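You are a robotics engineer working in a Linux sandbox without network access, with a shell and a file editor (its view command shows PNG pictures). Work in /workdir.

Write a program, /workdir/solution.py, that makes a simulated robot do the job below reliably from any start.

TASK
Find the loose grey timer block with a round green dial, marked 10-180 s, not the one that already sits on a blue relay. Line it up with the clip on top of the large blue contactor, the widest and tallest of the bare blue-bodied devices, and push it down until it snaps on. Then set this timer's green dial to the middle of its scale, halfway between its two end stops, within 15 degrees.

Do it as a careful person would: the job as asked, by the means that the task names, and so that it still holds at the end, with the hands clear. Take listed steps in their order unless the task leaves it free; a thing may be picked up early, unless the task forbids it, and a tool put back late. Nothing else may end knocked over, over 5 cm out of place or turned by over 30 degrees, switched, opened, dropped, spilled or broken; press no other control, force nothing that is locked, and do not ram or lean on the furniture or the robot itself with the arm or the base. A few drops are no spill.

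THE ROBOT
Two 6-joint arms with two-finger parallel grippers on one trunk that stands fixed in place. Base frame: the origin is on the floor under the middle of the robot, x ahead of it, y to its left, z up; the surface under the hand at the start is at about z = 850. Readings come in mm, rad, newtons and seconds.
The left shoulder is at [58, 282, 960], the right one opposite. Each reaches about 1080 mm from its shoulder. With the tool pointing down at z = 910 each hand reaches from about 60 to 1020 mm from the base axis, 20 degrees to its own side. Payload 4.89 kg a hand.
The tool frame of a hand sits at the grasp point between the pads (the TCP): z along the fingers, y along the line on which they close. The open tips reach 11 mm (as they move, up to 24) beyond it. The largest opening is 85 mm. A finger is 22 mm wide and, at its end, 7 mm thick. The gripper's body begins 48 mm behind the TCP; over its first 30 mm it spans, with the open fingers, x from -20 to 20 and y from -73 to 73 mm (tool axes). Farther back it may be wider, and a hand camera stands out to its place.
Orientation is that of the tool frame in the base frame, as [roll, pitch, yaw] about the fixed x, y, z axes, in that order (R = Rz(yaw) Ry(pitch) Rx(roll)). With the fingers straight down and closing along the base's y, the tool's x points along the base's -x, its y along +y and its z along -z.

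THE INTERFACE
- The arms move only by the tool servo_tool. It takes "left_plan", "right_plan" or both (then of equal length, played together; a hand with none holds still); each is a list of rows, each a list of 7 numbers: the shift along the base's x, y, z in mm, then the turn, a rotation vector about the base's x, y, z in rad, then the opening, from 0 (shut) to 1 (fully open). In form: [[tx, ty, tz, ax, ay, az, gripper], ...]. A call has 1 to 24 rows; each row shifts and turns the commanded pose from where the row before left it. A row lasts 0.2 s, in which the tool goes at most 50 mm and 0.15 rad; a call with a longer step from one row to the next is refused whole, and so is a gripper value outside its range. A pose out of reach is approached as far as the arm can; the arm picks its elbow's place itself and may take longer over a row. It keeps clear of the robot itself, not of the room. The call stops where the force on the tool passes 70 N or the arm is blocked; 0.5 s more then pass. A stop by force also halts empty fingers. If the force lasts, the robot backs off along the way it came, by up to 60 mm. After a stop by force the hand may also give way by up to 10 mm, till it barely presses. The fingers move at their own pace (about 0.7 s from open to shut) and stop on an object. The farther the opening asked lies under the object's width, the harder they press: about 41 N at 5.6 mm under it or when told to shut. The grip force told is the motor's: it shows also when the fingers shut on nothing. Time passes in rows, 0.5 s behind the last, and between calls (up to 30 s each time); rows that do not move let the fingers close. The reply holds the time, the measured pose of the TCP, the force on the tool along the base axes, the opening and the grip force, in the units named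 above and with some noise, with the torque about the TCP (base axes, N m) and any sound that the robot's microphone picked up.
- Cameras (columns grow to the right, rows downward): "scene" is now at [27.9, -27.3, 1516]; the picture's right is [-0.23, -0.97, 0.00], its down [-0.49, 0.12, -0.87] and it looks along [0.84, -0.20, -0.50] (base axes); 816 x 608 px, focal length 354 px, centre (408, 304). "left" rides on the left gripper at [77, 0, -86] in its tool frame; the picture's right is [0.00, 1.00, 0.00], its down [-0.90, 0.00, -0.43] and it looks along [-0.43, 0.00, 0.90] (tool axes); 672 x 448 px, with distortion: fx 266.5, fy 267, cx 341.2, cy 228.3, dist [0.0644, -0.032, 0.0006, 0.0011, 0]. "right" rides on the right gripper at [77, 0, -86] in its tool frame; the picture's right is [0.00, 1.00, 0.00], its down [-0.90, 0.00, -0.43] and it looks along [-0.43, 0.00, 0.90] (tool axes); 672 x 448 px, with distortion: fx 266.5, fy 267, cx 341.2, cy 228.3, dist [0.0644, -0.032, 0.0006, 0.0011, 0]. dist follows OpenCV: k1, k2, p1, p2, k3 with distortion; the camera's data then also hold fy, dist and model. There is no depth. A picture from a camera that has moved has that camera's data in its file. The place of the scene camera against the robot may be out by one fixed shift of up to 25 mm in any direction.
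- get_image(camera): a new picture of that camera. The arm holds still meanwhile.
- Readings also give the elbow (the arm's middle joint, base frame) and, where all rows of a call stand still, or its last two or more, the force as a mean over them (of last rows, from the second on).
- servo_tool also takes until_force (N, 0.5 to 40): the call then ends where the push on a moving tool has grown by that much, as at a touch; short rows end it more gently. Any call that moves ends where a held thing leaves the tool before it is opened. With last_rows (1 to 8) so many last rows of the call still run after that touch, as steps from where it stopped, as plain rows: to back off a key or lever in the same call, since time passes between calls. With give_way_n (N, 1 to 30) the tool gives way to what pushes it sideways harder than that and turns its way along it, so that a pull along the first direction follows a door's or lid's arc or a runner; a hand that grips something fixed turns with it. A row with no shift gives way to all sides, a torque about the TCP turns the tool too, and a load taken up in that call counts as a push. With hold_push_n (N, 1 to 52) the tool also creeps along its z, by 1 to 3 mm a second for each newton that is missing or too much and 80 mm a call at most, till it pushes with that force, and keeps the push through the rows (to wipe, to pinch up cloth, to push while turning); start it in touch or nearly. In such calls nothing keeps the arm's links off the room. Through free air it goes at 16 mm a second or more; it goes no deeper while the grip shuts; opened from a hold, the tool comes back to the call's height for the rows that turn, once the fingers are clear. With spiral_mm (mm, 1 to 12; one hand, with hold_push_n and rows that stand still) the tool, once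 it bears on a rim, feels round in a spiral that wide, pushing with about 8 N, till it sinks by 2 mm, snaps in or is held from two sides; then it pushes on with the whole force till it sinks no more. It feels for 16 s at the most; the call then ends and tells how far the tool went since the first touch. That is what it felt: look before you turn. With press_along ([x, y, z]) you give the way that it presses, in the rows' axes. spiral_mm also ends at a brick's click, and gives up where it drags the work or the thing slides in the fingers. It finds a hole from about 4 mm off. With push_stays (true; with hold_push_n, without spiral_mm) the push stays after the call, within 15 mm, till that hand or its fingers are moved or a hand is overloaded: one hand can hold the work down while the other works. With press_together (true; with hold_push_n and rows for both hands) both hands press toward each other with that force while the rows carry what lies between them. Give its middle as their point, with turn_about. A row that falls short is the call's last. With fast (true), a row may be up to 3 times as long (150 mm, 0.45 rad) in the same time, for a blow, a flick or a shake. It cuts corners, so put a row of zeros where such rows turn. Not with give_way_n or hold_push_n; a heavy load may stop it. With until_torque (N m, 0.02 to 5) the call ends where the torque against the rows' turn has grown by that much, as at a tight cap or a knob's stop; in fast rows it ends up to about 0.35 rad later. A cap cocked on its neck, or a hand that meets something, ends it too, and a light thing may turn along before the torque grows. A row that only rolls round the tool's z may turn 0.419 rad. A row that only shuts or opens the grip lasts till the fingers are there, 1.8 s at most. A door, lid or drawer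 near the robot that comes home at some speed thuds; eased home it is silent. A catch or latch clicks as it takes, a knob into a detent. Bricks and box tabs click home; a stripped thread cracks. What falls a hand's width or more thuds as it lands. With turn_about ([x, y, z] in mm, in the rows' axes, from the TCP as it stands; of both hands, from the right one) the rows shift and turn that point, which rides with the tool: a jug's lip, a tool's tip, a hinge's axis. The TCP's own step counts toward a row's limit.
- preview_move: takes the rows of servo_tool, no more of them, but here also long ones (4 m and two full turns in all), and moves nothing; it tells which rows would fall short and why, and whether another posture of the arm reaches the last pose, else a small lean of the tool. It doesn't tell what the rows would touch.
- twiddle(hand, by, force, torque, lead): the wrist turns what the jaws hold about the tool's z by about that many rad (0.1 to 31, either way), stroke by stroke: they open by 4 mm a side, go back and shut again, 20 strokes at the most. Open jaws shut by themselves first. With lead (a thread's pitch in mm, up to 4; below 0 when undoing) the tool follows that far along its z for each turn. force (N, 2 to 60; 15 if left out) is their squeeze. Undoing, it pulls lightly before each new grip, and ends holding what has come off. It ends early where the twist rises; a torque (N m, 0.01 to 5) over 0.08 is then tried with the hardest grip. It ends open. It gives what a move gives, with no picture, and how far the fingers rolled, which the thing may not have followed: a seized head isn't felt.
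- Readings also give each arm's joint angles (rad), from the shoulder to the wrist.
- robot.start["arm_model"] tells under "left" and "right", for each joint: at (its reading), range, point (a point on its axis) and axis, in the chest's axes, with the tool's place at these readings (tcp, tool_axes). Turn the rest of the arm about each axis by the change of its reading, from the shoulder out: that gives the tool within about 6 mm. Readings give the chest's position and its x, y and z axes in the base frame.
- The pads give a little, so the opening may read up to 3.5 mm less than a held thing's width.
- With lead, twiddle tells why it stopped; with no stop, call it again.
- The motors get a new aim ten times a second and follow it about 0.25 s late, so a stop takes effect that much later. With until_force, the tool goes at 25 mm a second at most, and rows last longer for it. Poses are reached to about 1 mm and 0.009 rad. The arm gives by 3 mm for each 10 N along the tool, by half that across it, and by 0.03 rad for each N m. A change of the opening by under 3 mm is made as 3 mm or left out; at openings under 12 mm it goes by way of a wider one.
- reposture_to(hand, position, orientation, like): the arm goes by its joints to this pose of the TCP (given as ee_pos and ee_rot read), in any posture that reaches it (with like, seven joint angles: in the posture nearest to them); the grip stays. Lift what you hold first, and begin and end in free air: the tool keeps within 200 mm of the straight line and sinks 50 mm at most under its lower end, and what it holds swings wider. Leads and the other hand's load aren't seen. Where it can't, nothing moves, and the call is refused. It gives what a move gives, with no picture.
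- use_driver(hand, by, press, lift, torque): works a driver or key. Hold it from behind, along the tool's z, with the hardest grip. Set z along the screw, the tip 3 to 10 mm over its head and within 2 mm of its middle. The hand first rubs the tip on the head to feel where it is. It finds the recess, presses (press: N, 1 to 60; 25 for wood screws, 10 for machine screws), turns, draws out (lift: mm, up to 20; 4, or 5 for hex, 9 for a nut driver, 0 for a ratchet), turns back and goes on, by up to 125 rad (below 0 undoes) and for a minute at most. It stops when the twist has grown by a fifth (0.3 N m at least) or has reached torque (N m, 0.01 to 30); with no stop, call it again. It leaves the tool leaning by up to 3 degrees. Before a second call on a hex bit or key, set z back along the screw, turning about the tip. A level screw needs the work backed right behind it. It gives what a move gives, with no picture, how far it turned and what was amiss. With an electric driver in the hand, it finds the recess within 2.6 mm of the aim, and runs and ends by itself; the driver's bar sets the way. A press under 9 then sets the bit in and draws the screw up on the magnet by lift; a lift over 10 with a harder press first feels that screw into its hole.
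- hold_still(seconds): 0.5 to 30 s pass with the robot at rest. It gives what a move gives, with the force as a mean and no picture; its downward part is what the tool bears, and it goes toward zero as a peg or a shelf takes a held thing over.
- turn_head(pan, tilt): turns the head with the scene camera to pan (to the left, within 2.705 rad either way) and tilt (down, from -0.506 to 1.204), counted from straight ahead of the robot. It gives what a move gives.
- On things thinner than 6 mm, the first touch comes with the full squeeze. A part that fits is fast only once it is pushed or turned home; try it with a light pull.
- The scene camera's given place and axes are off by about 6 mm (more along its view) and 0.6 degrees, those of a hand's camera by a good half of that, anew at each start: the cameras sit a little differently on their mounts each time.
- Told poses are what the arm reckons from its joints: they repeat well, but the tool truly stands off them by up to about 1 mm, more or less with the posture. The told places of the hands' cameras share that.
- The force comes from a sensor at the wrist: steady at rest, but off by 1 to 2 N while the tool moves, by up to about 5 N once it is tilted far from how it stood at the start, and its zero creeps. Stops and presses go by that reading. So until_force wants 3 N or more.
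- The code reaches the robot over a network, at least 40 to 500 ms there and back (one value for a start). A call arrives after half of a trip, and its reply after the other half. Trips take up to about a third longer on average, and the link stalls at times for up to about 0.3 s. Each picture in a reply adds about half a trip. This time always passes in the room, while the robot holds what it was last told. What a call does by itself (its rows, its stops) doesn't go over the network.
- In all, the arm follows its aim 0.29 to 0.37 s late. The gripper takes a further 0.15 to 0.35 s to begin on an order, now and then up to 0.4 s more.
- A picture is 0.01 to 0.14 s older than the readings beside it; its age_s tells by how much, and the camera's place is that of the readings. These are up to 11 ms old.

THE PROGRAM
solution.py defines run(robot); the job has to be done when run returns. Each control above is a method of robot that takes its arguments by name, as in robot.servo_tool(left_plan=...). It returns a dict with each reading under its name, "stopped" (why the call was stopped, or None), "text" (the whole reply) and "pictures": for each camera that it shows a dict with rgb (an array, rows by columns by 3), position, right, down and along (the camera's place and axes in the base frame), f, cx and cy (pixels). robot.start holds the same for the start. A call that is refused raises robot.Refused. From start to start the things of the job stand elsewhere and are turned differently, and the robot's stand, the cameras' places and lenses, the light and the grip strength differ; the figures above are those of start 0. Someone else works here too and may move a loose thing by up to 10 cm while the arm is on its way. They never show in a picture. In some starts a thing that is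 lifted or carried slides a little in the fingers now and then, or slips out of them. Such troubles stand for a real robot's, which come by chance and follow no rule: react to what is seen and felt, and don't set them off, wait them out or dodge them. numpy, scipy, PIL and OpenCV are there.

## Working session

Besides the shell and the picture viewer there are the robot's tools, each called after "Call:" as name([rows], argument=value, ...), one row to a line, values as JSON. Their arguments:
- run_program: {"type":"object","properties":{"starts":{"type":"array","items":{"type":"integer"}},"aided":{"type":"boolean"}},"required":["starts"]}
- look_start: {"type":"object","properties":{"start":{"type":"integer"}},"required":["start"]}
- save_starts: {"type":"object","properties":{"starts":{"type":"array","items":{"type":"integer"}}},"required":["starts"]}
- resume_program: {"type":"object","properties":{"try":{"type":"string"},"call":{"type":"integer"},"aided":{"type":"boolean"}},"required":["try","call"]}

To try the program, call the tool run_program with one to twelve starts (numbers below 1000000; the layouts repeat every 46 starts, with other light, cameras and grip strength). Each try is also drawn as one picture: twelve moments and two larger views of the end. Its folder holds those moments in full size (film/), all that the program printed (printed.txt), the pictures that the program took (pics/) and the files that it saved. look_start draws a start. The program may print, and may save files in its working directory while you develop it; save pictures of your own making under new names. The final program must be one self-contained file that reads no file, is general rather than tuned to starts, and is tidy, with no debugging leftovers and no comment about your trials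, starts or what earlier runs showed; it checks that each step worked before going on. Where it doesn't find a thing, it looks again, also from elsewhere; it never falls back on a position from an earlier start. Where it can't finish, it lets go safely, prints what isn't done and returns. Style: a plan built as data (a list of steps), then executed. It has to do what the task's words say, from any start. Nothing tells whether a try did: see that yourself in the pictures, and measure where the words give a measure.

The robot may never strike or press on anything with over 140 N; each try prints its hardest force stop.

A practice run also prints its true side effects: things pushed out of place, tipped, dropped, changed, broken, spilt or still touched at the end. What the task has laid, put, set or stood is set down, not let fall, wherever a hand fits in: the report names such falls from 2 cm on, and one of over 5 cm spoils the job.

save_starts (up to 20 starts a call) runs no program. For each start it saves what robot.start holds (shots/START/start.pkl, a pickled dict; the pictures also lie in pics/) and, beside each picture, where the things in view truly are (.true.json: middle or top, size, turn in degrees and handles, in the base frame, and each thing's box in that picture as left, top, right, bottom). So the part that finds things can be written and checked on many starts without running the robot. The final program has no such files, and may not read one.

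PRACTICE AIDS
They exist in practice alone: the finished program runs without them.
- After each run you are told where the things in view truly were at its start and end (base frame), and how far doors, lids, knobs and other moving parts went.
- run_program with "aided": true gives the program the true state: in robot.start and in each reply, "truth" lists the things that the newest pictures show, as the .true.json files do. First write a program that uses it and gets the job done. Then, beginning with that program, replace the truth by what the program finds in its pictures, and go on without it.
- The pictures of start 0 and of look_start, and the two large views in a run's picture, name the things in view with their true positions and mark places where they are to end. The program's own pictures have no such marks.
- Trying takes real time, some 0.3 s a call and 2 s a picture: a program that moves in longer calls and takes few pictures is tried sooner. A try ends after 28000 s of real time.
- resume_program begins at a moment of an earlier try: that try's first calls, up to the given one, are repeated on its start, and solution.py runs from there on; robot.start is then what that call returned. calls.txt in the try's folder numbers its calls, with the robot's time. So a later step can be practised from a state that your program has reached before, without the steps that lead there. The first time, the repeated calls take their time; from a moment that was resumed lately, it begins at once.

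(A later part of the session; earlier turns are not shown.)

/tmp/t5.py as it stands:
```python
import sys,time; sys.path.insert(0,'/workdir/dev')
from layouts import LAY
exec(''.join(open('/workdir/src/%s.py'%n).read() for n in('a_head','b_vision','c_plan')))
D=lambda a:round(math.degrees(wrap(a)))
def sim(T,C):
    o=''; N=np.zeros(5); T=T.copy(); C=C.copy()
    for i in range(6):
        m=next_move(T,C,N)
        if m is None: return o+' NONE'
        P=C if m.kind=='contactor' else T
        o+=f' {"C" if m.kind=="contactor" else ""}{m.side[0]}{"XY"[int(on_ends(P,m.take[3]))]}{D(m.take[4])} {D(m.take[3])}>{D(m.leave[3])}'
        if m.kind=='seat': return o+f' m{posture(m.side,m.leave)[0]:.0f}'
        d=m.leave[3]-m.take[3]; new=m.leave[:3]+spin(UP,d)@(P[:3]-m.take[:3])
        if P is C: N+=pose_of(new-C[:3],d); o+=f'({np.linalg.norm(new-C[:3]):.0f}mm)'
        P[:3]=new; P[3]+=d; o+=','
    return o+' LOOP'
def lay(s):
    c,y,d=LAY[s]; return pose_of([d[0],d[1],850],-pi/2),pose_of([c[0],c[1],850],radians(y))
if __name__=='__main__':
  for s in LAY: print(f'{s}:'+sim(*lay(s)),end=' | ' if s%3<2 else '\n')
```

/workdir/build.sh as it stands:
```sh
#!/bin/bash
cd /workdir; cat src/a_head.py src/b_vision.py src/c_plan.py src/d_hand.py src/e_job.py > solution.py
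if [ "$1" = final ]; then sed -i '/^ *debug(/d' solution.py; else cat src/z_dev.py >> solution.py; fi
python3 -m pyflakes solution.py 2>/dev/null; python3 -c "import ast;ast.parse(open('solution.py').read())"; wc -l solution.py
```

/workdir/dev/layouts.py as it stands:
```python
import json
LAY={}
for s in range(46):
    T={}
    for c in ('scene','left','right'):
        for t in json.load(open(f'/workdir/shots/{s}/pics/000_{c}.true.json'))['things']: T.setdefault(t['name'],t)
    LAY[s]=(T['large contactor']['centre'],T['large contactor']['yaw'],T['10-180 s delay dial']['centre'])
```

Call:
resume_program(try="025_start22", call=96, aided=true)

```text
start 22: the program ran to its end; ended at 724 s after 304 calls; force stops 0; side effects: none; picture: runs/027_start22/film.png
truly, at the start (base frame, mm): large contactor middle [963.0, -7.0, 896.0], turned -31.0 degrees; 10-180 s delay dial middle [830.0, -20.0, 903.0], turned to -90.0 degrees (shut -135.0, open 135.0); level timer mode dial middle [749.0, 239.0, 915.0], turned to -0.0 degrees (shut -135.0, open 135.0); level timer range dial middle [762.0, 239.0, 915.0], turned to -0.0 degrees (shut -135.0, open 135.0); level timer time dial middle [775.0, 240.0, 917.0], turned to -0.0 degrees (shut -135.0, open 135.0); time relay middle [774.0, 169.0, 890.0], turned -90.0 degrees; time relay middle [773.0, 192.0, 890.0], turned -90.0 degrees; phase monitor middle [773.0, 213.0, 890.0], turned -90.0 degrees; push-button contact block middle [748.0, 121.0, 863.0], turned -87.0 degrees; level timer middle [765.0, 236.0, 882.0], turned -88.0 degrees; current dial middle [819.0, 150.0, 926.0], turned to 0.0 degrees (shut -135.0, open 135.0); starter start button middle [820.0, 120.0, 926.0], slid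 to 0.0 (shut 0.0, open 4.0); starter stop button middle [819.0, 136.0, 922.0], slid to 4.0 (shut 0.0, open 4.0); float switch lead middle [794.0, 265.0, 899.0]; float switch middle [760.0, 293.0, 871.0], turned -112.0 degrees; float middle [755.0, 296.0, 865.0], slid to 5.0 (shut 0.0, open 8.0)
truly, at the end (base frame, mm): large contactor middle [963.0, -8.0, 896.0], turned -33.0 degrees; 10-180 s delay dial middle [964.0, -6.0, 993.0], turned to -0.6 degrees (shut -135.0, open 135.0); pneumatic timer middle [963.0, -6.0, 965.0], turned -33.0 degrees; timer release catch middle [952.0, -24.0, 959.0], turned to -0.0 degrees (shut 0.0, open 16.0); power relay middle [1025.0, 82.0, 863.0], turned -92.0 degrees; starter start button middle [820.0, 120.0, 926.0], slid to 0.0 (shut 0.0, open 4.0); starter stop button middle [819.0, 136.0, 922.0], slid to 4.0 (shut 0.0, open 4.0); latching relay middle [1013.0, 134.0, 861.0], turned -87.0 degrees; current dial middle [819.0, 150.0, 926.0], turned to 0.0 degrees (shut -135.0, open 135.0); dimmer module middle [1083.0, 89.0, 862.0], turned -94.0 degrees; motor starter middle [819.0, 134.0, 887.0], turned -89.0 degrees; contact carrier middle [914.0, 219.0, 924.0], slid to -0.0 (shut 0.0, open 4.0); time relay range dial middle [787.0, 174.0, 931.0], turned to 0.0 degrees (shut -135.0, open 135.0); contactor test plunger middle [1020.0, 238.0, 938.0], slid to -0.0 (shut 0.0, open 4.0); terminal screwdriver middle [815.0, -165.0, 865.0], turned -3.0 degrees; control relay middle [912.0, 219.0, 889.0], turned -89.0 degrees
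truly, parts that move: 10-180 s delay dial turns from -135 (shut) to 135 (open) degrees: -90 at the start, -90.1 to -0.6 on the way, -0.6 at the end; level timer mode dial turns from -135 (shut) to 135 (open) degrees: -0 at the start, -0 to -0 on the way, -0 at the end; level timer range dial turns from -135 (shut) to 135 (open) degrees: -0 at the start, -0 to -0 on the way, -0 at the end; level timer time dial turns from -135 (shut) to 135 (open) degrees: -0 at the start, -0 to -0 on the way, -0 at the end; current dial turns from -135 (shut) to 135 (open) degrees: 0 at the start, 0 to 0 on the way, 0 at the end; starter start button slides from 0 (shut) to 4 (open) mm: 0 at the start, 0 to 0 on the way, 0 at the end; starter stop button slides from 0 (shut) to 4 (open) mm: 4 at the start, 4 to 4 on the way, 4 at the end; float slides from 0 (shut) to 8 (open) mm: 5 at the start, 5 to 5 on the way, 5 at the end
Could not stand the timer up if it has fallen: something is in the way of the hand.
Could not measure both from close by: the timer does not show from close by.
Could not pick up the timer: the timer has slid in the jaws.
The timer is on the contactor and its dial is at mid-scale.
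```

```bash
cd /workdir && cut -c1-200 runs/027_start22/log.txt | head -120
```

```text
[176s c4]   truth pneum [930, -184, 877] y-140 t67 large [963, -7, 896] y-31 t0  dial -90
[178s c6]   truth large [963, -7, 896] y-31 t0  dial -90
[178s c6] done find the timer and the contactor
[186s c9]   truth pneum [930, -184, 877] y-140 t67 large [963, -7, 896] y-31 t0  dial -90
[191s c13]  see timer NONE
[191s c13]  see timer NONE
[191s c13] fallen ('right', array([ 927.2, -181.8,  878.6]), array([131.1, -15. ]), array([785. , -20. , 878.6]), array([335., -15.]))
[208s c19] PRINT Could not stand the timer up if it has fallen: something is in the way of the hand.
[225s c29]   truth large [963, -7, 896] y-31 t0  dial -90
[225s c29] done find the timer and the contactor
[233s c32]   truth pneum [930, -184, 877] y-140 t67 large [963, -7, 896] y-31 t0  dial -90
[238s c36]  see timer NONE
[238s c36]  see timer NONE
[238s c36] fallen ('right', array([ 926.4, -181.2,  877.4]), array([220.,  -5.]), array([830. , -50. , 877.4]), array([65., -5.]))
[256s c43] fallen grip 62.70
[279s c53]   truth pneum [826, -49, 877] y65 t67 large [963, -7, 896] y-31 t0  dial -90
[284s c57]  see timer NONE
[284s c57]  see timer [841.9 -60.7 850. ] y-38.5 off 42.9
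[284s c57] done stand the timer up if it has fallen
[314s c77] PRINT Could not measure both from close by: the timer does not show from close by.
[332s c87] done find the timer and the contactor
[344s c94]  see timer NONE
[344s c94]  see timer NONE
[344s c94] fallen ('right', array([835.4, -54. , 877.4]), array([334.6,  -5. ]), array([830., -20., 892.]), array([360.,  58.]))
[357s c99] fallen grip 43.20
[374s c109]   truth pneum [825, -20, 875] y90 t0 large [963, -7, 896] y-31 t0  dial -90 catch -0
[380s c113]   truth pneum [825, -20, 875] y90 t0 large [963, -7, 896] y-31 t0  dial -90
[380s c113]  see timer [823.9 -20.1 850. ] y-89.7 off 68.7
[380s c113] done stand the timer up if it has fallen
[385s c117]   truth pneum [825, -20, 875] y90 t0 large [963, -7, 896] y-31 t0  dial -90 catch -0
[396s c125]   truth pneum [825, -20, 875] y90 t0 large [963, -7, 896] y-31 t0  dial -90
[407s c133]   truth pneum [825, -20, 875] y90 t0 large [963, -7, 896] y-31 t0  dial -90 catch -0
[407s c133]  calib right 0.09 [ 0.1 -0.5  1. ] [-0.1 -0.1  0.1] 850.03
[412s c137]  see timer [825.  -20.4 850. ] y-89.6 off 0.2
[417s c141]  see contactor [963.9  -6.6 850. ] y-30.8 off 0.6
[417s c141] done measure both from close by
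[417s c141]  plan timer left tilt 15 0>30
[460s c164]  calib left 0.13 [4.  1.  2.6] [-0.3 -0.4  0.1] 850.95
[460s c164]  plan timer left tilt 15 1>31
[465s c168]  see timer [825.1 -20.2 850.9] y90.6 off 0.2
[473s c171]  took 42.30 [-8.7 -0.6 31.6]
[481s c177]   truth pneum [825, -22, 875] y121 t0 large [963, -7, 896] y-31 t0  dial -90 catch -0
[481s c177]  see timer [825.7 -22.3 850.9] y120.9 off 1.5
[481s c177]  plan seat right tilt 55 31>59
[486s c179] done bring them within one arm's reach
[497s c183]  see timer [825.4 -22.  850. ] y120.9 off 0.4
[506s c186]  took 42.90 [-20.5   1.6  21.7]
[509s c188]   truth pneum [834, -15, 962] y122 t66 large [963, -7, 896] y-31 t0  dial -90 catch -0
[509s c188] held cost 13.23 5 -6.92 -9.96
[509s c188] PRINT Could not pick up the timer: the timer has slid in the jaws.
[538s c200]   truth pneum [834, -15, 873] y122 t72 large [963, -7, 896] y-31 t0  dial -90 catch -0
[540s c202] done find the timer and the contactor
[553s c209]  see timer NONE
[553s c209]  see timer NONE
[553s c209] fallen ('right', array([822.4, -22.9, 879.1]), array([212.6, -25. ]), array([830., -20., 892.]), array([360.,  50.]))
[571s c216] fallen grip 42.90
[590s c226]   truth pneum [833, -21, 875] y-90 t0 large [963, -7, 896] y-31 t0  dial -90 catch -0
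[596s c230]  see timer [833.3 -21.2 850. ] y-89.9 off 66.3
[596s c230] done stand the timer up if it has fallen
[602s c234]  see timer [833.3 -21.4 850. ] y-89.9 off 0.1
[607s c238]  see contactor [964.   -6.2 850. ] y-30.8 off 1.1
[607s c238] done measure both from close by
[607s c238]  plan timer left tilt 15 0>30
[618s c243]   truth pneum [833, -21, 875] y-90 t0 large [963, -7, 896] y-31 t0  dial -90
[618s c243]  see timer [833.5 -20.8 850.9] y-89.8 off 0.7
[626s c246]  took 42.30 [-6.8 -0.6 31.4]
[634s c252]   truth pneum [834, -21, 875] y-60 t0 large [963, -7, 896] y-31 t0  dial -90
[634s c252]  see timer [833.9 -21.9 850.9] y-59.8 off 1.1
[634s c252]  plan seat right tilt 55 30>59
[640s c254] done bring them within one arm's reach
[651s c258]   truth pneum [834, -21, 875] y-60 t0 large [963, -7, 896] y-31 t0  dial -90 catch -0
[651s c258]  see timer [833.7 -21.8 850. ] y-59.8 off 0.3
[659s c261]  took 42.90 [-22.4   0.2  19.9]
[662s c263]   truth pneum [834, -21, 992] y-60 t0 large [963, -7, 896] y-31 t0  dial -90 catch -0
[662s c263] held cost 0.10 4 -0.02 0.06
[662s c263] done pick up the timer
[665s c265]   truth pneum [914, -91, 988] y-31 t1 large [963, -7, 896] y-31 t0  dial -90 catch -0
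[665s c265] held cost 0.40 5 -4.12 0.72
[665s c265]  see contactor [963.9  -6.1 850. ] y-30.7 off 0.3
[665s c265]  held [-25.5   0.2  22.7] -89.94 [913.8 -91.  963.5] y-30.9 tilt 55.0>54.3
[676s c270] heard: snap
[676s c270] touch [ 0.4 -0.3  0.3] [0.1 0.1 0.7] True
[680s c273] done snap it onto the contactor
[680s c274]   truth pneum [964, -6, 965] y-31 t0 large [963, -7, 896] y-31 t0  dial -90 catch -0
[680s c274]  see timer [963.8  -6.5 940. ] y-30.7 off 0.5
[680s c274] dial -90.00 0.61 -30.72
[685s c278]  see timer [963.9  -6.2 940. ] y-30.8 off 0.4
[692s c282] grip 33.30 [ 0.2  0.1 -0.2] [55. 78. 28.]
[696s c284] turned [-0.5 -0.8 -0.1] [ 3.  -2.3 21.3] 0.27
[701s c288]   truth pneum [964, -6, 965] y-32 t0 large [963, -7, 896] y-32 t0  dial -41.3 catch -0
[701s c288]  see timer [963.6  -6.3 940. ] y-31.7 off 0.9
[701s c288] dial -42.00 0.71 -31.70
[706s c292]  see timer [963.9  -6.5 940. ] y-31.8 off 0.4
[712s c296] grip 33.60 [-0.1 -0.4 -0.2] [55. 70. 28.]
[717s c298] turned [-0.8 -1.  -0.1] [-0.5 -2.5 22.1] 0.25
[721s c302]   truth pneum [963, -6, 965] y-33 t0 large [963, -8, 896] y-33 t0  dial -0.6 catch -0
[721s c302]  see timer [963.5  -6.7 940. ] y-32.9 off 1.3
[721s c302] dial 0.00 0.67 -32.94
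[721s c302] done set the dial to mid-scale
[724s c304] done take the hands away
[724s c304] PRINT The timer is on the contactor and its dial is at mid-scale.
```

```bash
cd /workdir && ./build.sh && (timeout 500 python3 dev/t5.py | tail -50 | cut -c1-150)
```

```text
1494 solution.py
0: rY15 90>120, rY35 -60>-8 m28 d36 | 1: rX50 0>-13 m161 d66 | 2: rX45 0>-5 m32 d24
3: rX15 -180>75, rX35 75>73 m51 d62 | 4: rX15 0>-35, lX35 -35>-51 m50 d56 | 5: ClX35 13>3(0mm), rX55 0>3 m140 d50
6: rX15 0>-85, lX25 -85>-84 m47 d74 | 7: rX45 0>5 m38 d24 | 8: rY15 90>100, rX50 10>8 m132 d52
9: rY50 90>31 m24 d26 | 10: CrY52 -19>-19(36mm), rX15 -180>60, rX45 60>61 m23 d38 | 11: rX25 0>-43 m44 d60
12: rX25 0>-70, rX45 110>79 m74 d68 | 13: rX45 0>-1 m33 d22 | 14: rX25 0>-1 m32 d44
15: lX50 0>-2 m25 d36 | 16: lY45 -90>-35, rY25 -35>3 m35 d42 | 17: CrX58 57>33(0mm), rY15 90>120, rX58 30>48 m27 d28
18: rX15 -180>145, rX15 145>58 m58 d74 | 19: rX58 0>-7 m28 d14 | 20: CrX35 -2>-12(0mm), rX25 0>-7 m38 d42
21: lX15 0>30, rX25 30>28 m70 d66 | 22: lX15 0>35, rX50 35>59 m57 d50 | 23: rX50 0>-9 m31 d28
24: rY25 90>25, lX45 -65>-58 m30 d44 | 25: rY15 90>95, lY45 -85>-35, rY35 -35>0 m33 d34 | 26: rX35 0>-1 m42 d34
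27: rX15 0>-85, rX25 95>46 m41 d64 | 28: rX15 -180>100, lX25 -80>-79 m59 d76 | 29: rX15 0>-100, rX35 80>81 m54 d68
30: rY25 90>25 m55 d64 | 31: lX35 0>25, rX50 25>58 m30 d42 | 32: rX15 0>-80, rX45 100>43 m49 d46
33: rX15 0>-75, lX45 -75>-76 m21 d50 | 34: rX45 0>-5 m42 d32 | 35: rY15 90>95, lY45 -85>-60, rX55 30>34 m30 d30
36: rX35 0>-29 m33 d46 | 37: lX15 0>30, rX25 30>30 m61 d68 | 38: rX35 0>-5 m54 d40
39: rX15 0>-100, rX35 80>68 m28 d60 | 40: CrX35 37>37(36mm), rY15 90>125, rX50 35>37 m62 d36 | 41: rX15 -180>100, lX45 -80>-83 m19 d56
42: rX55 0>-34 m22 d36 | 43: CrX52 -11>-1(0mm), rX55 0>-1 m21 d12 | 44: ClX52 -70>-60(0mm), rY45 90>25, lX45 -65>-60 m13 d36
45: lX15 0>53 m89 d90 | 
```

Call:
run_program(starts=[24,26,27,29,30,31,32,34], aided=true)

```text
start 24: the program ran to its end; ended at 200 s after 121 calls; force stops 0; side effects: none; picture: runs/028_start24/film.png
truly, at the start (base frame, mm): large contactor middle [976.0, -10.0, 896.0], turned -148.0 degrees; 10-180 s delay dial middle [880.0, -70.0, 903.0], turned to -90.0 degrees (shut -135.0, open 135.0); green box middle [860.0, -350.0, 888.0], turned -90.0 degrees; level timer mode dial middle [799.0, 188.0, 915.0], turned to -0.0 degrees (shut -135.0, open 135.0); level timer range dial middle [812.0, 189.0, 915.0], turned to -0.0 degrees (shut -135.0, open 135.0); terminal screwdriver middle [865.0, -215.0, 865.0], turned -2.0 degrees; level timer time dial middle [825.0, 189.0, 917.0], turned to -0.0 degrees (shut -135.0, open 135.0); red box middle [855.0, -575.0, 888.0], turned -90.0 degrees; float switch middle [810.0, 243.0, 871.0], turned -112.0 degrees; float middle [805.0, 246.0, 865.0], slid to 5.0 (shut 0.0, open 8.0); contact block catch middle [778.0, 347.0, 858.0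], turned to -0.0 degrees (shut 0.0, open 16.0); level timer middle [815.0, 186.0, 882.0], turned -88.0 degrees; auxiliary contact block middle [798.0, 346.0, 869.0], turned -91.0 degrees; phase monitor middle [823.0, 163.0, 890.0], turned -90.0 degrees; time relay middle [823.0, 142.0, 890.0], turned -90.0 degrees; float switch lead middle [844.0, 215.0, 899.0]
truly, at the end (base frame, mm): large contactor middle [976.0, -11.0, 896.0], turned -149.0 degrees; 10-180 s delay dial middle [977.0, -12.0, 993.0], turned to -3.7 degrees (shut -135.0, open 135.0); pneumatic timer middle [977.0, -12.0, 965.0], turned -149.0 degrees; timer release catch middle [966.0, 6.0, 959.0], turned to -0.0 degrees (shut 0.0, open 16.0); motor starter middle [869.0, 84.0, 887.0], turned -89.0 degrees; latching relay middle [1063.0, 84.0, 861.0], turned -87.0 degrees; control relay middle [962.0, 168.0, 889.0], turned -89.0 degrees; time relay middle [824.0, 119.0, 890.0], turned -90.0 degrees; dimmer module middle [1133.0, 39.0, 862.0], turned -94.0 degrees; four-pole contactor middle [1071.0, 182.0, 896.0], turned -90.0 degrees; time relay middle [823.0, 142.0, 890.0], turned -90.0 degrees; solid-state relay middle [1106.0, 130.0, 861.0], turned -89.0 degrees; push-button contact block middle [798.0, 71.0, 863.0], turned -87.0 degrees; phase monitor middle [823.0, 163.0, 890.0], turned -90.0 degrees; control relay middle [962.0, 221.0, 889.0], turned 91.0 degrees; sealed relay middle [1158.0, 89.0, 860.0], turned -75.0 degrees
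truly, parts that move: 10-180 s delay dial turns from -135 (shut) to 135 (open) degrees: -90 at the start, -90 to -3.7 on the way, -3.7 at the end; level timer mode dial turns from -135 (shut) to 135 (open) degrees: -0 at the start, -0 to -0 on the way, -0 at the end; level timer range dial turns from -135 (shut) to 135 (open) degrees: -0 at the start, -0 to -0 on the way, -0 at the end; level timer time dial turns from -135 (shut) to 135 (open) degrees: -0 at the start, -0 to -0 on the way, -0 at the end; float slides from 0 (shut) to 8 (open) mm: 5 at the start, 5 to 5 on the way, 5 at the end; contact block catch turns from 0 (shut) to 16 (open) degrees: -0 at the start, -0 to -0 on the way, -0 at the end; contact block catch turns from 0 (shut) to 16 (open) degrees: -0 at the start, -0 to -0 on the way, -0 at the end; contact block catch turns from 0 (shut) to 16 (open) degrees: -0 at the start, -0 to -0 on the way, -0 at the end
The timer is on the contactor and its dial is at mid-scale.

start 26: the program ran to its end; ended at 171 s after 100 calls; force stops 0; side effects: none; picture: runs/028_start26/film.png
truly, at the start (base frame, mm): large contactor middle [993.0, -104.0, 896.0], turned -91.0 degrees; 10-180 s delay dial middle [830.0, -120.0, 903.0], turned to -90.0 degrees (shut -135.0, open 135.0); level timer mode dial middle [749.0, 138.0, 915.0], turned to -0.0 degrees (shut -135.0, open 135.0); level timer range dial middle [762.0, 139.0, 915.0], turned to -0.0 degrees (shut -135.0, open 135.0); level timer time dial middle [775.0, 139.0, 917.0], turned to -0.0 degrees (shut -135.0, open 135.0); phase monitor middle [773.0, 113.0, 890.0], turned -90.0 degrees; time relay middle [773.0, 92.0, 890.0], turned -90.0 degrees; time relay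 middle [774.0, 69.0, 890.0], turned -90.0 degrees; level timer middle [765.0, 136.0, 882.0], turned -88.0 degrees; float switch lead middle [794.0, 165.0, 899.0]; float switch middle [760.0, 193.0, 871.0], turned -112.0 degrees; push-button contact block middle [748.0, 21.0, 863.0], turned -87.0 degrees; current dial middle [819.0, 50.0, 926.0], turned to 0.0 degrees (shut -135.0, open 135.0); float middle [755.0, 196.0, 865.0], slid to 5.0 (shut 0.0, open 8.0); green box middle [810.0, -400.0, 888.0], turned -90.0 degrees; starter stop button middle [819.0, 36.0, 922.0], slid to 4.0 (shut 0.0, open 4.0)
truly, at the end (base frame, mm): large contactor middle [993.0, -104.0, 896.0], turned -92.0 degrees; 10-180 s delay dial middle [995.0, -104.0, 993.0], turned to -0.1 degrees (shut -135.0, open 135.0); pneumatic timer middle [995.0, -104.0, 965.0], turned -92.0 degrees; timer release catch middle [974.0, -103.0, 959.0], turned to -0.0 degrees (shut 0.0, open 16.0); power relay middle [1025.0, -18.0, 863.0], turned -92.0 degrees; dimmer module middle [1083.0, -11.0, 862.0], turned -94.0 degrees; latching relay middle [1013.0, 34.0, 861.0], turned -87.0 degrees; starter start button middle [820.0, 20.0, 926.0], slid to 0.0 (shut 0.0, open 4.0); starter stop button middle [819.0, 36.0, 922.0], slid to 4.0 (shut 0.0, open 4.0); current dial middle [819.0, 50.0, 926.0], turned to 0.0 degrees (shut -135.0, open 135.0); sealed relay middle [1108.0, 39.0, 860.0], turned -75.0 degrees; contact carrier middle [914.0, 119.0, 924.0], slid to -0.0 (shut 0.0, open 4.0); contactor test plunger middle [1020.0, 138.0, 938.0], slid to -0.0 (shut 0.0, open 4.0); power module middle [1158.0, -9.0, 860.0], turned -80.0 degrees; solid-state relay middle [1056.0, 80.0, 861.0], turned -89.0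 degrees; motor starter middle [819.0, 34.0, 887.0], turned -89.0 degrees
truly, parts that move: 10-180 s delay dial turns from -135 (shut) to 135 (open) degrees: -90 at the start, -90 to -0.1 on the way, -0.1 at the end; level timer mode dial turns from -135 (shut) to 135 (open) degrees: -0 at the start, -0 to -0 on the way, -0 at the end; level timer range dial turns from -135 (shut) to 135 (open) degrees: -0 at the start, -0 to -0 on the way, -0 at the end; level timer time dial turns from -135 (shut) to 135 (open) degrees: -0 at the start, -0 to -0 on the way, -0 at the end; current dial turns from -135 (shut) to 135 (open) degrees: 0 at the start, 0 to 0 on the way, 0 at the end; float slides from 0 (shut) to 8 (open) mm: 5 at the start, 5 to 5 on the way, 5 at the end; starter stop button slides from 0 (shut) to 4 (open) mm: 4 at the start, 4 to 4 on the way, 4 at the end; contact block catch turns from 0 (shut) to 16 (open) degrees: -0 at the start, -0 to -0 on the way, -0 at the end
The timer is on the contactor and its dial is at mid-scale.

start 27: the program ran to its end; ended at 146 s after 99 calls; force stops 0; side effects: none; picture: runs/028_start27/film.png
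truly, at the start (base frame, mm): large contactor middle [945.0, -78.0, 896.0], turned -44.0 degrees; 10-180 s delay dial middle [830.0, -120.0, 903.0], turned to -90.0 degrees (shut -135.0, open 135.0); level timer mode dial middle [749.0, 138.0, 915.0], turned to -0.0 degrees (shut -135.0, open 135.0); level timer range dial middle [762.0, 139.0, 915.0], turned to -0.0 degrees (shut -135.0, open 135.0); contact block plunger middle [748.0, 283.0, 887.0], slid to -0.0 (shut 0.0, open 3.0); level timer time dial middle [775.0, 139.0, 917.0], turned to -0.0 degrees (shut -135.0, open 135.0); float switch middle [760.0, 193.0, 871.0], turned -112.0 degrees; auxiliary contact block middle [748.0, 296.0, 869.0], turned -91.0 degrees; float middle [755.0, 196.0, 865.0], slid to 5.0 (shut 0.0, open 8.0); contact block catch middle [728.0, 297.0, 858.0], turned to -0.0 degrees (shut 0.0, open 16.0); contact block plunger middle [749.0, 336.0, 887.0], slid to -0.0 (shut 0.0, open 3.0); level timer middle [765.0, 136.0, 882.0], turned -88.0 degrees; float switch lead middle [794.0, 165.0, 899.0]; label flap middle [813.0, 257.0, 912.0], turned to -0.0 degrees (shut 0.0, open 100.0); phase monitor middle [773.0, 113.0, 890.0], turned -90.0 degrees; time relay middle [773.0, 92.0, 890.0], turned -90.0 degrees
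truly, at the end (base frame, mm): large contactor middle [945.0, -79.0, 896.0], turned -44.0 degrees; 10-180 s delay dial middle [946.0, -77.0, 993.0], turned to -1.4 degrees (shut -135.0, open 135.0); pneumatic timer middle [946.0, -77.0, 965.0], turned 136.0 degrees; timer release catch middle [960.0, -62.0, 959.0], turned to -0.0 degrees (shut 0.0, open 16.0); power relay middle [1025.0, -18.0, 863.0], turned -92.0 degrees; current dial middle [819.0, 50.0, 926.0], turned to 0.0 degrees (shut -135.0, open 135.0); latching relay middle [1013.0, 34.0, 861.0], turned -87.0 degrees; contact carrier middle [914.0, 119.0, 924.0], slid to -0.0 (shut 0.0, open 4.0); motor starter middle [819.0, 34.0, 887.0], turned -89.0 degrees; dimmer module middle [1083.0, -11.0, 862.0], turned -94.0 degrees; time relay range dial middle [787.0, 74.0, 931.0], turned to 0.0 degrees (shut -135.0, open 135.0); contactor test plunger middle [1020.0, 138.0, 938.0], slid to -0.0 (shut 0.0, open 4.0); time relay time dial middle [778.0, 74.0, 931.0], turned to 0.0 degrees (shut -135.0, open 135.0); control relay middle [912.0, 118.0, 889.0], turned -89.0 degrees; time relay range dial middle [786.0, 97.0, 931.0], turned to 0.0 degrees (shut -135.0, open 135.0); solid-state relay middle [1056.0, 80.0, 861.0], turned -89.0 degrees
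truly, parts that move: 10-180 s delay dial turns from -135 (shut) to 135 (open) degrees: -90 at the start, -90 to -1.4 on the way, -1.4 at the end; level timer mode dial turns from -135 (shut) to 135 (open) degrees: -0 at the start, -0 to -0 on the way, -0 at the end; level timer range dial turns from -135 (shut) to 135 (open) degrees: -0 at the start, -0 to -0 on the way, -0 at the end; contact block plunger slides from 0 (shut) to 3 (open) mm: -0 at the start, -0 to -0 on the way, -0 at the end; level timer time dial turns from -135 (shut) to 135 (open) degrees: -0 at the start, -0 to -0 on the way, -0 at the end; float slides from 0 (shut) to 8 (open) mm: 5 at the start, 5 to 5 on the way, 5 at the end; contact block catch turns from 0 (shut) to 16 (open) degrees: -0 at the start, -0 to -0 on the way, -0 at the end; label flap turns from 0 (shut) to 100 (open) degrees: -0 at the start, -0 to -0 on the way, -0 at the end
The timer is on the contactor and its dial is at mid-scale.

start 29: the program ran to its end; ended at 180 s after 98 calls; force stops 0; side effects: none; picture: runs/028_start29/film.png
truly, at the start (base frame, mm): large contactor middle [861.0, 56.0, 896.0], turned -9.0 degrees; 10-180 s delay dial middle [780.0, -70.0, 903.0], turned to -90.0 degrees (shut -135.0, open 135.0); level timer mode dial middle [699.0, 189.0, 915.0], turned to -0.0 degrees (shut -135.0, open 135.0); level timer range dial middle [712.0, 189.0, 915.0], turned to -0.0 degrees (shut -135.0, open 135.0); level timer time dial middle [725.0, 190.0, 917.0], turned to -0.0 degrees (shut -135.0, open 135.0); phase monitor middle [723.0, 163.0, 890.0], turned -90.0 degrees; time relay middle [723.0, 142.0, 890.0], turned -90.0 degrees; time relay middle [724.0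, 119.0, 890.0], turned -90.0 degrees; level timer middle [715.0, 186.0, 882.0], turned -88.0 degrees; current dial middle [769.0, 100.0, 926.0], turned to 0.0 degrees (shut -135.0, open 135.0); float switch lead middle [744.0, 215.0, 899.0]; starter stop button middle [769.0, 86.0, 922.0], slid to 4.0 (shut 0.0, open 4.0); starter start button middle [770.0, 70.0, 926.0], slid to 0.0 (shut 0.0, open 4.0); float switch middle [710.0, 243.0, 871.0], turned -112.0 degrees; float middle [705.0, 246.0, 865.0], slid to 5.0 (shut 0.0, open 8.0); push-button contact block middle [698.0, 71.0, 863.0], turned -87.0 degrees
truly, at the end (base frame, mm): large contactor middle [862.0, 56.0, 896.0], turned -9.0 degrees; 10-180 s delay dial middle [862.0, 57.0, 993.0], turned to 0.9 degrees (shut -135.0, open 135.0); pneumatic timer middle [862.0, 57.0, 965.0], turned 171.0 degrees; timer release catch middle [865.0, 78.0, 959.0], turned to -0.0 degrees (shut 0.0, open 16.0); contact carrier middle [862.0, 57.0, 938.0], slid to -0.0 (shut 0.0, open 4.0); starter start button middle [770.0, 70.0, 926.0], slid to 0.0 (shut 0.0, open 4.0); starter stop button middle [769.0, 86.0, 922.0], slid to 4.0 (shut 0.0, open 4.0); current dial middle [769.0, 100.0, 926.0], turned to 0.0 degrees (shut -135.0, open 135.0); contact carrier middle [864.0, 169.0, 924.0], slid to -0.0 (shut 0.0, open 4.0); motor starter middle [769.0, 84.0, 887.0], turned -89.0 degrees; control relay middle [862.0, 169.0, 889.0], turned -89.0 degrees; contactor test plunger middle [970.0, 188.0, 938.0], slid to -0.0 (shut 0.0, open 4.0); contact carrier middle [860.0, 222.0, 924.0], slid to -0.0 (shut 0.0, open 4.0); latching relay middle [963.0, 84.0, 861.0], turned -87.0 degrees; power relay middle [975.0, 32.0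, 863.0], turned -92.0 degrees; time relay middle [724.0, 119.0, 890.0], turned -90.0 degrees
truly, parts that move: 10-180 s delay dial turns from -135 (shut) to 135 (open) degrees: -90 at the start, -90 to 0.9 on the way, 0.9 at the end; level timer mode dial turns from -135 (shut) to 135 (open) degrees: -0 at the start, -0 to -0 on the way, -0 at the end; level timer range dial turns from -135 (shut) to 135 (open) degrees: -0 at the start, -0 to -0 on the way, -0 at the end; level timer time dial turns from -135 (shut) to 135 (open) degrees: -0 at the start, -0 to -0 on the way, -0 at the end; current dial turns from -135 (shut) to 135 (open) degrees: 0 at the start, 0 to 0 on the way, 0 at the end; starter stop button slides from 0 (shut) to 4 (open) mm: 4 at the start, 4 to 4 on the way, 4 at the end; starter start button slides from 0 (shut) to 4 (open) mm: 0 at the start, 0 to 0 on the way, 0 at the end; float slides from 0 (shut) to 8 (open) mm: 5 at the start, 5 to 5 on the way, 5 at the end
The timer is on the contactor and its dial is at mid-scale.

start 30: the program ran to its end; ended at 155 s after 86 calls; force stops 0; side effects: none; picture: runs/028_start30/film.png
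truly, at the start (base frame, mm): large contactor middle [954.0, -136.0, 896.0], turned 25.0 degrees; 10-180 s delay dial middle [780.0, -70.0, 903.0], turned to -90.0 degrees (shut -135.0, open 135.0); level timer mode dial middle [699.0, 188.0, 915.0], turned to -0.0 degrees (shut -135.0, open 135.0); level timer range dial middle [712.0, 189.0, 915.0], turned to -0.0 degrees (shut -135.0, open 135.0); level timer time dial middle [725.0, 189.0, 917.0], turned to -0.0 degrees (shut -135.0, open 135.0); phase monitor middle [723.0, 163.0, 890.0], turned -90.0 degrees; float switch lead middle [744.0, 215.0, 899.0]; level timer middle [715.0, 186.0, 882.0], turned -88.0 degrees; time relay middle [723.0, 142.0, 890.0], turned -90.0 degrees; float switch middle [710.0, 243.0, 871.0], turned -112.0 degrees; float middle [705.0, 246.0, 865.0], slid to 5.0 (shut 0.0, open 8.0); time relay middle [724.0, 119.0, 890.0], turned -90.0 degrees; contact block plunger middle [698.0, 333.0, 887.0], slid to -0.0 (shut 0.0, open 3.0); current dial middle [769.0, 100.0, 926.0], turned to 0.0 degrees (shut -135.0, open 135.0); label flap middle [763.0, 307.0, 912.0], turned to -0.0 degrees (shut 0.0, open 100.0); starter stop button middle [769.0, 86.0, 922.0], slid to 4.0 (shut 0.0, open 4.0)
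truly, at the end (base frame, mm): large contactor middle [955.0, -136.0, 896.0], turned 21.0 degrees; 10-180 s delay dial middle [955.0, -134.0, 993.0], turned to 0.3 degrees (shut -135.0, open 135.0); pneumatic timer middle [955.0, -134.0, 965.0], turned -159.0 degrees; timer release catch middle [948.0, -115.0, 959.0], turned to -0.0 degrees (shut 0.0, open 16.0); power relay middle [975.0, 32.0, 863.0], turned -92.0 degrees; dimmer module middle [1033.0, 39.0, 862.0], turned -94.0 degrees; contactor tester probe lid middle [991.0, -392.0, 999.0], turned to -0.0 degrees (shut 0.0, open 130.0); latching relay middle [963.0, 84.0, 861.0], turned -87.0 degrees; terminal screwdriver middle [765.0, -215.0, 865.0], turned -2.0 degrees; power module middle [1108.0, 41.0, 860.0], turned -80.0 degrees; starter start button middle [770.0, 70.0, 926.0], slid to 0.0 (shut 0.0, open 4.0); sealed relay middle [1058.0, 89.0, 860.0], turned -75.0 degrees; starter stop button middle [769.0, 86.0, 922.0], slid to 4.0 (shut 0.0, open 4.0); current dial middle [769.0, 100.0, 926.0], turned to 0.0 degrees (shut -135.0, open 135.0); solid-state relay middle [1006.0, 130.0, 861.0], turned -89.0 degrees; motor starter middle [769.0, 84.0, 887.0], turned -89.0 degrees
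truly, parts that move: 10-180 s delay dial turns from -135 (shut) to 135 (open) degrees: -90 at the start, -90 to 0.3 on the way, 0.3 at the end; level timer mode dial turns from -135 (shut) to 135 (open) degrees: -0 at the start, -0 to -0 on the way, -0 at the end; level timer range dial turns from -135 (shut) to 135 (open) degrees: -0 at the start, -0 to -0 on the way, -0 at the end; level timer time dial turns from -135 (shut) to 135 (open) degrees: -0 at the start, -0 to -0 on the way, -0 at the end; float slides from 0 (shut) to 8 (open) mm: 5 at the start, 5 to 5 on the way, 5 at the end; contact block plunger slides from 0 (shut) to 3 (open) mm: -0 at the start, -0 to -0 on the way, -0 at the end; current dial turns from -135 (shut) to 135 (open) degrees: 0 at the start, 0 to 0 on the way, 0 at the end; label flap turns from 0 (shut) to 100 (open) degrees: -0 at the start, -0 to -0 on the way, -0 at the end
The timer is on the contactor and its dial is at mid-scale.

start 31: the program ran to its end; ended at 202 s after 121 calls; force stops 0; side effects: none; picture: runs/028_start31/film.png
truly, at the start (base frame, mm): large contactor middle [973.0, 46.0, 896.0], turned -32.0 degrees; 10-180 s delay dial middle [880.0, -70.0, 903.0], turned to -90.0 degrees (shut -135.0, open 135.0); level timer mode dial middle [799.0, 188.0, 915.0], turned to -0.0 degrees (shut -135.0, open 135.0); level timer range dial middle [812.0, 189.0, 915.0], turned to -0.0 degrees (shut -135.0, open 135.0); level timer time dial middle [825.0, 189.0, 917.0], turned to -0.0 degrees (shut -135.0, open 135.0); phase monitor middle [823.0, 163.0, 890.0], turned -90.0 degrees; level timer middle [815.0, 186.0, 882.0], turned -88.0 degrees; time relay middle [823.0, 142.0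, 890.0], turned -90.0 degrees; float switch middle [810.0, 243.0, 871.0], turned -112.0 degrees; float switch lead middle [844.0, 215.0, 899.0]; float middle [805.0, 246.0, 865.0], slid to 5.0 (shut 0.0, open 8.0); time relay middle [824.0, 119.0, 890.0], turned -90.0 degrees; contact block catch middle [778.0, 347.0, 858.0], turned to -0.0 degrees (shut 0.0, open 16.0); auxiliary contact block middle [798.0, 346.0, 869.0], turned -91.0 degrees; label flap middle [863.0, 307.0, 912.0], turned to -0.0 degrees (shut 0.0, open 100.0); push-button contact block middle [798.0, 71.0, 863.0], turned -87.0 degrees
truly, at the end (base frame, mm): large contactor middle [983.0, -5.0, 896.0], turned -34.0 degrees; 10-180 s delay dial middle [983.0, -4.0, 993.0], turned to -1.5 degrees (shut -135.0, open 135.0); pneumatic timer middle [983.0, -4.0, 965.0], turned -34.0 degrees; timer release catch middle [972.0, -21.0, 959.0], turned to -0.0 degrees (shut 0.0, open 16.0); contact carrier middle [983.0, -4.0, 938.0], slid to -0.0 (shut 0.0, open 4.0); starter start button middle [870.0, 70.0, 926.0], slid to 0.0 (shut 0.0, open 4.0); starter stop button middle [869.0, 86.0, 922.0], slid to 4.0 (shut 0.0, open 4.0); current dial middle [869.0, 100.0, 926.0], turned to 0.0 degrees (shut -135.0, open 135.0); motor starter middle [869.0, 84.0, 887.0], turned -89.0 degrees; power relay middle [1075.0, 32.0, 863.0], turned -92.0 degrees; contact carrier middle [964.0, 168.0, 924.0], slid to -0.0 (shut 0.0, open 4.0); latching relay middle [1063.0, 84.0, 861.0], turned -87.0 degrees; time relay range dial middle [836.0, 147.0, 931.0], turned to 0.0 degrees (shut -135.0, open 135.0); control relay middle [962.0, 168.0, 889.0], turned -89.0 degrees; time relay time dial middle [828.0, 147.0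, 931.0], turned to 0.0 degrees (shut -135.0, open 135.0); contactor test plunger middle [1070.0, 188.0, 938.0], slid to -0.0 (shut 0.0, open 4.0)
truly, parts that move: 10-180 s delay dial turns from -135 (shut) to 135 (open) degrees: -90 at the start, -90 to -1.5 on the way, -1.5 at the end; level timer mode dial turns from -135 (shut) to 135 (open) degrees: -0 at the start, -0 to -0 on the way, -0 at the end; level timer range dial turns from -135 (shut) to 135 (open) degrees: -0 at the start, -0 to -0 on the way, -0 at the end; level timer time dial turns from -135 (shut) to 135 (open) degrees: -0 at the start, -0 to -0 on the way, -0 at the end; float slides from 0 (shut) to 8 (open) mm: 5 at the start, 5 to 5 on the way, 5 at the end; contact block catch turns from 0 (shut) to 16 (open) degrees: -0 at the start, -0 to -0 on the way, -0 at the end; label flap turns from 0 (shut) to 100 (open) degrees: -0 at the start, -0 to -0 on the way, -0 at the end; timer release catch turns from 0 (shut) to 16 (open) degrees: -0 at the start, -0 to -0 on the way, -0 at the end
The timer is on the contactor and its dial is at mid-scale.

start 32: the program ran to its end; ended at 164 s after 113 calls; force stops 0; side effects: none; picture: runs/028_start32/film.png
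truly, at the start (base frame, mm): large contactor middle [1014.0, -106.0, 896.0], turned -47.0 degrees; 10-180 s delay dial middle [830.0, -70.0, 903.0], turned to -90.0 degrees (shut -135.0, open 135.0); level timer mode dial middle [749.0, 188.0, 915.0], turned to -0.0 degrees (shut -135.0, open 135.0); green box middle [810.0, -350.0, 888.0], turned -90.0 degrees; level timer range dial middle [762.0, 189.0, 915.0], turned to -0.0 degrees (shut -135.0, open 135.0); level timer time dial middle [775.0, 189.0, 917.0], turned to -0.0 degrees (shut -135.0, open 135.0); terminal screwdriver middle [815.0, -215.0, 865.0], turned -2.0 degrees; time relay middle [773.0, 142.0, 890.0], turned -90.0 degrees; phase monitor middle [773.0, 163.0, 890.0], turned -90.0 degrees; time relay middle [774.0, 119.0, 890.0], turned -90.0 degrees; level timer middle [765.0, 186.0, 882.0], turned -88.0 degrees; push-button contact block middle [748.0, 71.0, 863.0], turned -87.0 degrees; current dial middle [819.0, 100.0, 926.0], turned to 0.0 degrees (shut -135.0, open 135.0); float switch lead middle [794.0, 215.0, 899.0]; float switch middle [760.0, 243.0, 871.0], turned -112.0 degrees; float middle [755.0, 246.0, 865.0], slid to 5.0 (shut 0.0, open 8.0)
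truly, at the end (base frame, mm): large contactor middle [1051.0, -149.0, 896.0], turned -49.0 degrees; 10-180 s delay dial middle [1052.0, -148.0, 993.0], turned to 0.5 degrees (shut -135.0, open 135.0); pneumatic timer middle [1052.0, -148.0, 965.0], turned -49.0 degrees; timer release catch middle [1036.0, -162.0, 959.0], turned to -0.0 degrees (shut 0.0, open 16.0); contactor tester probe lid middle [1041.0, -392.0, 999.0], turned to -0.0 degrees (shut 0.0, open 130.0); power relay middle [1025.0, 32.0, 863.0], turned -92.0 degrees; dimmer module middle [1083.0, 39.0, 862.0], turned -94.0 degrees; power module middle [1158.0, 41.0, 860.0], turned -80.0 degrees; latching relay middle [1013.0, 84.0, 861.0], turned -87.0 degrees; sealed relay middle [1108.0, 89.0, 860.0], turned -75.0 degrees; terminal screwdriver middle [815.0, -215.0, 865.0], turned -2.0 degrees; flat-pin relay socket middle [1166.0, 97.0, 864.0], turned -85.0 degrees; starter start button middle [820.0, 70.0, 926.0], slid to 0.0 (shut 0.0, open 4.0); solid-state relay middle [1056.0, 130.0, 861.0], turned -89.0 degrees; starter stop button middle [819.0, 86.0, 922.0], slid to 4.0 (shut 0.0, open 4.0); green box middle [810.0, -350.0, 888.0], turned -90.0 degrees
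truly, parts that move: 10-180 s delay dial turns from -135 (shut) to 135 (open) degrees: -90 at the start, -90 to 0.5 on the way, 0.5 at the end; level timer mode dial turns from -135 (shut) to 135 (open) degrees: -0 at the start, -0 to -0 on the way, -0 at the end; level timer range dial turns from -135 (shut) to 135 (open) degrees: -0 at the start, -0 to -0 on the way, -0 at the end; level timer time dial turns from -135 (shut) to 135 (open) degrees: -0 at the start, -0 to -0 on the way, -0 at the end; current dial turns from -135 (shut) to 135 (open) degrees: 0 at the start, 0 to 0 on the way, 0 at the end; float slides from 0 (shut) to 8 (open) mm: 5 at the start, 5 to 5 on the way, 5 at the end; timer release catch turns from 0 (shut) to 16 (open) degrees: -0 at the start, -0 to -0 on the way, -0 at the end; contact block catch turns from 0 (shut) to 16 (open) degrees: -0 at the start, -0 to -0 on the way, -0 at the end
The timer is on the contactor and its dial is at mid-scale.

start 34: the program ran to its end; ended at 161 s after 86 calls; force stops 0; side effects: none; picture: runs/028_start34/film.png
truly, at the start (base frame, mm): large contactor middle [927.0, 62.0, 896.0], turned -95.0 degrees; 10-180 s delay dial middle [830.0, -70.0, 903.0], turned to -90.0 degrees (shut -135.0, open 135.0); level timer mode dial middle [749.0, 188.0, 915.0], turned to -0.0 degrees (shut -135.0, open 135.0); level timer range dial middle [762.0, 189.0, 915.0], turned to -0.0 degrees (shut -135.0, open 135.0); level timer time dial middle [775.0, 189.0, 917.0], turned to -0.0 degrees (shut -135.0, open 135.0); phase monitor middle [773.0, 163.0, 890.0], turned -90.0 degrees; time relay middle [773.0, 142.0, 890.0], turned -90.0 degrees; level timer middle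 [765.0, 186.0, 882.0], turned -88.0 degrees; time relay middle [774.0, 119.0, 890.0], turned -90.0 degrees; green box middle [810.0, -350.0, 888.0], turned -90.0 degrees; float switch lead middle [794.0, 215.0, 899.0]; float switch middle [760.0, 243.0, 871.0], turned -112.0 degrees; terminal screwdriver middle [815.0, -215.0, 865.0], turned -2.0 degrees; float middle [755.0, 246.0, 865.0], slid to 5.0 (shut 0.0, open 8.0); current dial middle [819.0, 100.0, 926.0], turned to 0.0 degrees (shut -135.0, open 135.0); push-button contact block middle [748.0, 71.0, 863.0], turned -87.0 degrees
truly, at the end (base frame, mm): large contactor middle [927.0, 62.0, 896.0], turned -95.0 degrees; 10-180 s delay dial middle [928.0, 62.0, 993.0], turned to -0.4 degrees (shut -135.0, open 135.0); pneumatic timer middle [928.0, 62.0, 965.0], turned -95.0 degrees; timer release catch middle [907.0, 64.0, 959.0], turned to -0.0 degrees (shut 0.0, open 16.0); contact carrier middle [928.0, 62.0, 938.0], slid to -0.0 (shut 0.0, open 4.0); starter start button middle [820.0, 70.0, 926.0], slid to 0.0 (shut 0.0, open 4.0); starter stop button middle [819.0, 86.0, 922.0], slid to 4.0 (shut 0.0, open 4.0); contact carrier middle [914.0, 169.0, 924.0], slid to -0.0 (shut 0.0, open 4.0); motor starter middle [819.0, 84.0, 887.0], turned -89.0 degrees; control relay middle [912.0, 168.0, 889.0], turned -89.0 degrees; contactor test plunger middle [1020.0, 188.0, 938.0], slid to -0.0 (shut 0.0, open 4.0); contact carrier middle [910.0, 221.0, 924.0], slid to -0.0 (shut 0.0, open 4.0); latching relay middle [1013.0, 84.0, 861.0], turned -87.0 degrees; power relay middle [1025.0, 32.0, 863.0], turned -92.0 degrees; four-pole contactor middle [1021.0, 182.0, 896.0], turned -90.0 degrees; time relay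 middle [774.0, 119.0, 890.0], turned -90.0 degrees
truly, parts that move: 10-180 s delay dial turns from -135 (shut) to 135 (open) degrees: -90 at the start, -90 to -0.4 on the way, -0.4 at the end; level timer mode dial turns from -135 (shut) to 135 (open) degrees: -0 at the start, -0 to -0 on the way, -0 at the end; level timer range dial turns from -135 (shut) to 135 (open) degrees: -0 at the start, -0 to -0 on the way, -0 at the end; level timer time dial turns from -135 (shut) to 135 (open) degrees: -0 at the start, -0 to -0 on the way, -0 at the end; float slides from 0 (shut) to 8 (open) mm: 5 at the start, 5 to 5 on the way, 5 at the end; current dial turns from -135 (shut) to 135 (open) degrees: 0 at the start, 0 to 0 on the way, 0 at the end; contact block catch turns from 0 (shut) to 16 (open) degrees: -0 at the start, -0 to -0 on the way, -0 at the end; timer release catch turns from 0 (shut) to 16 (open) degrees: -0 at the start, -0 to -0 on the way, -0 at the end
The timer is on the contactor and its dial is at mid-scale.
```

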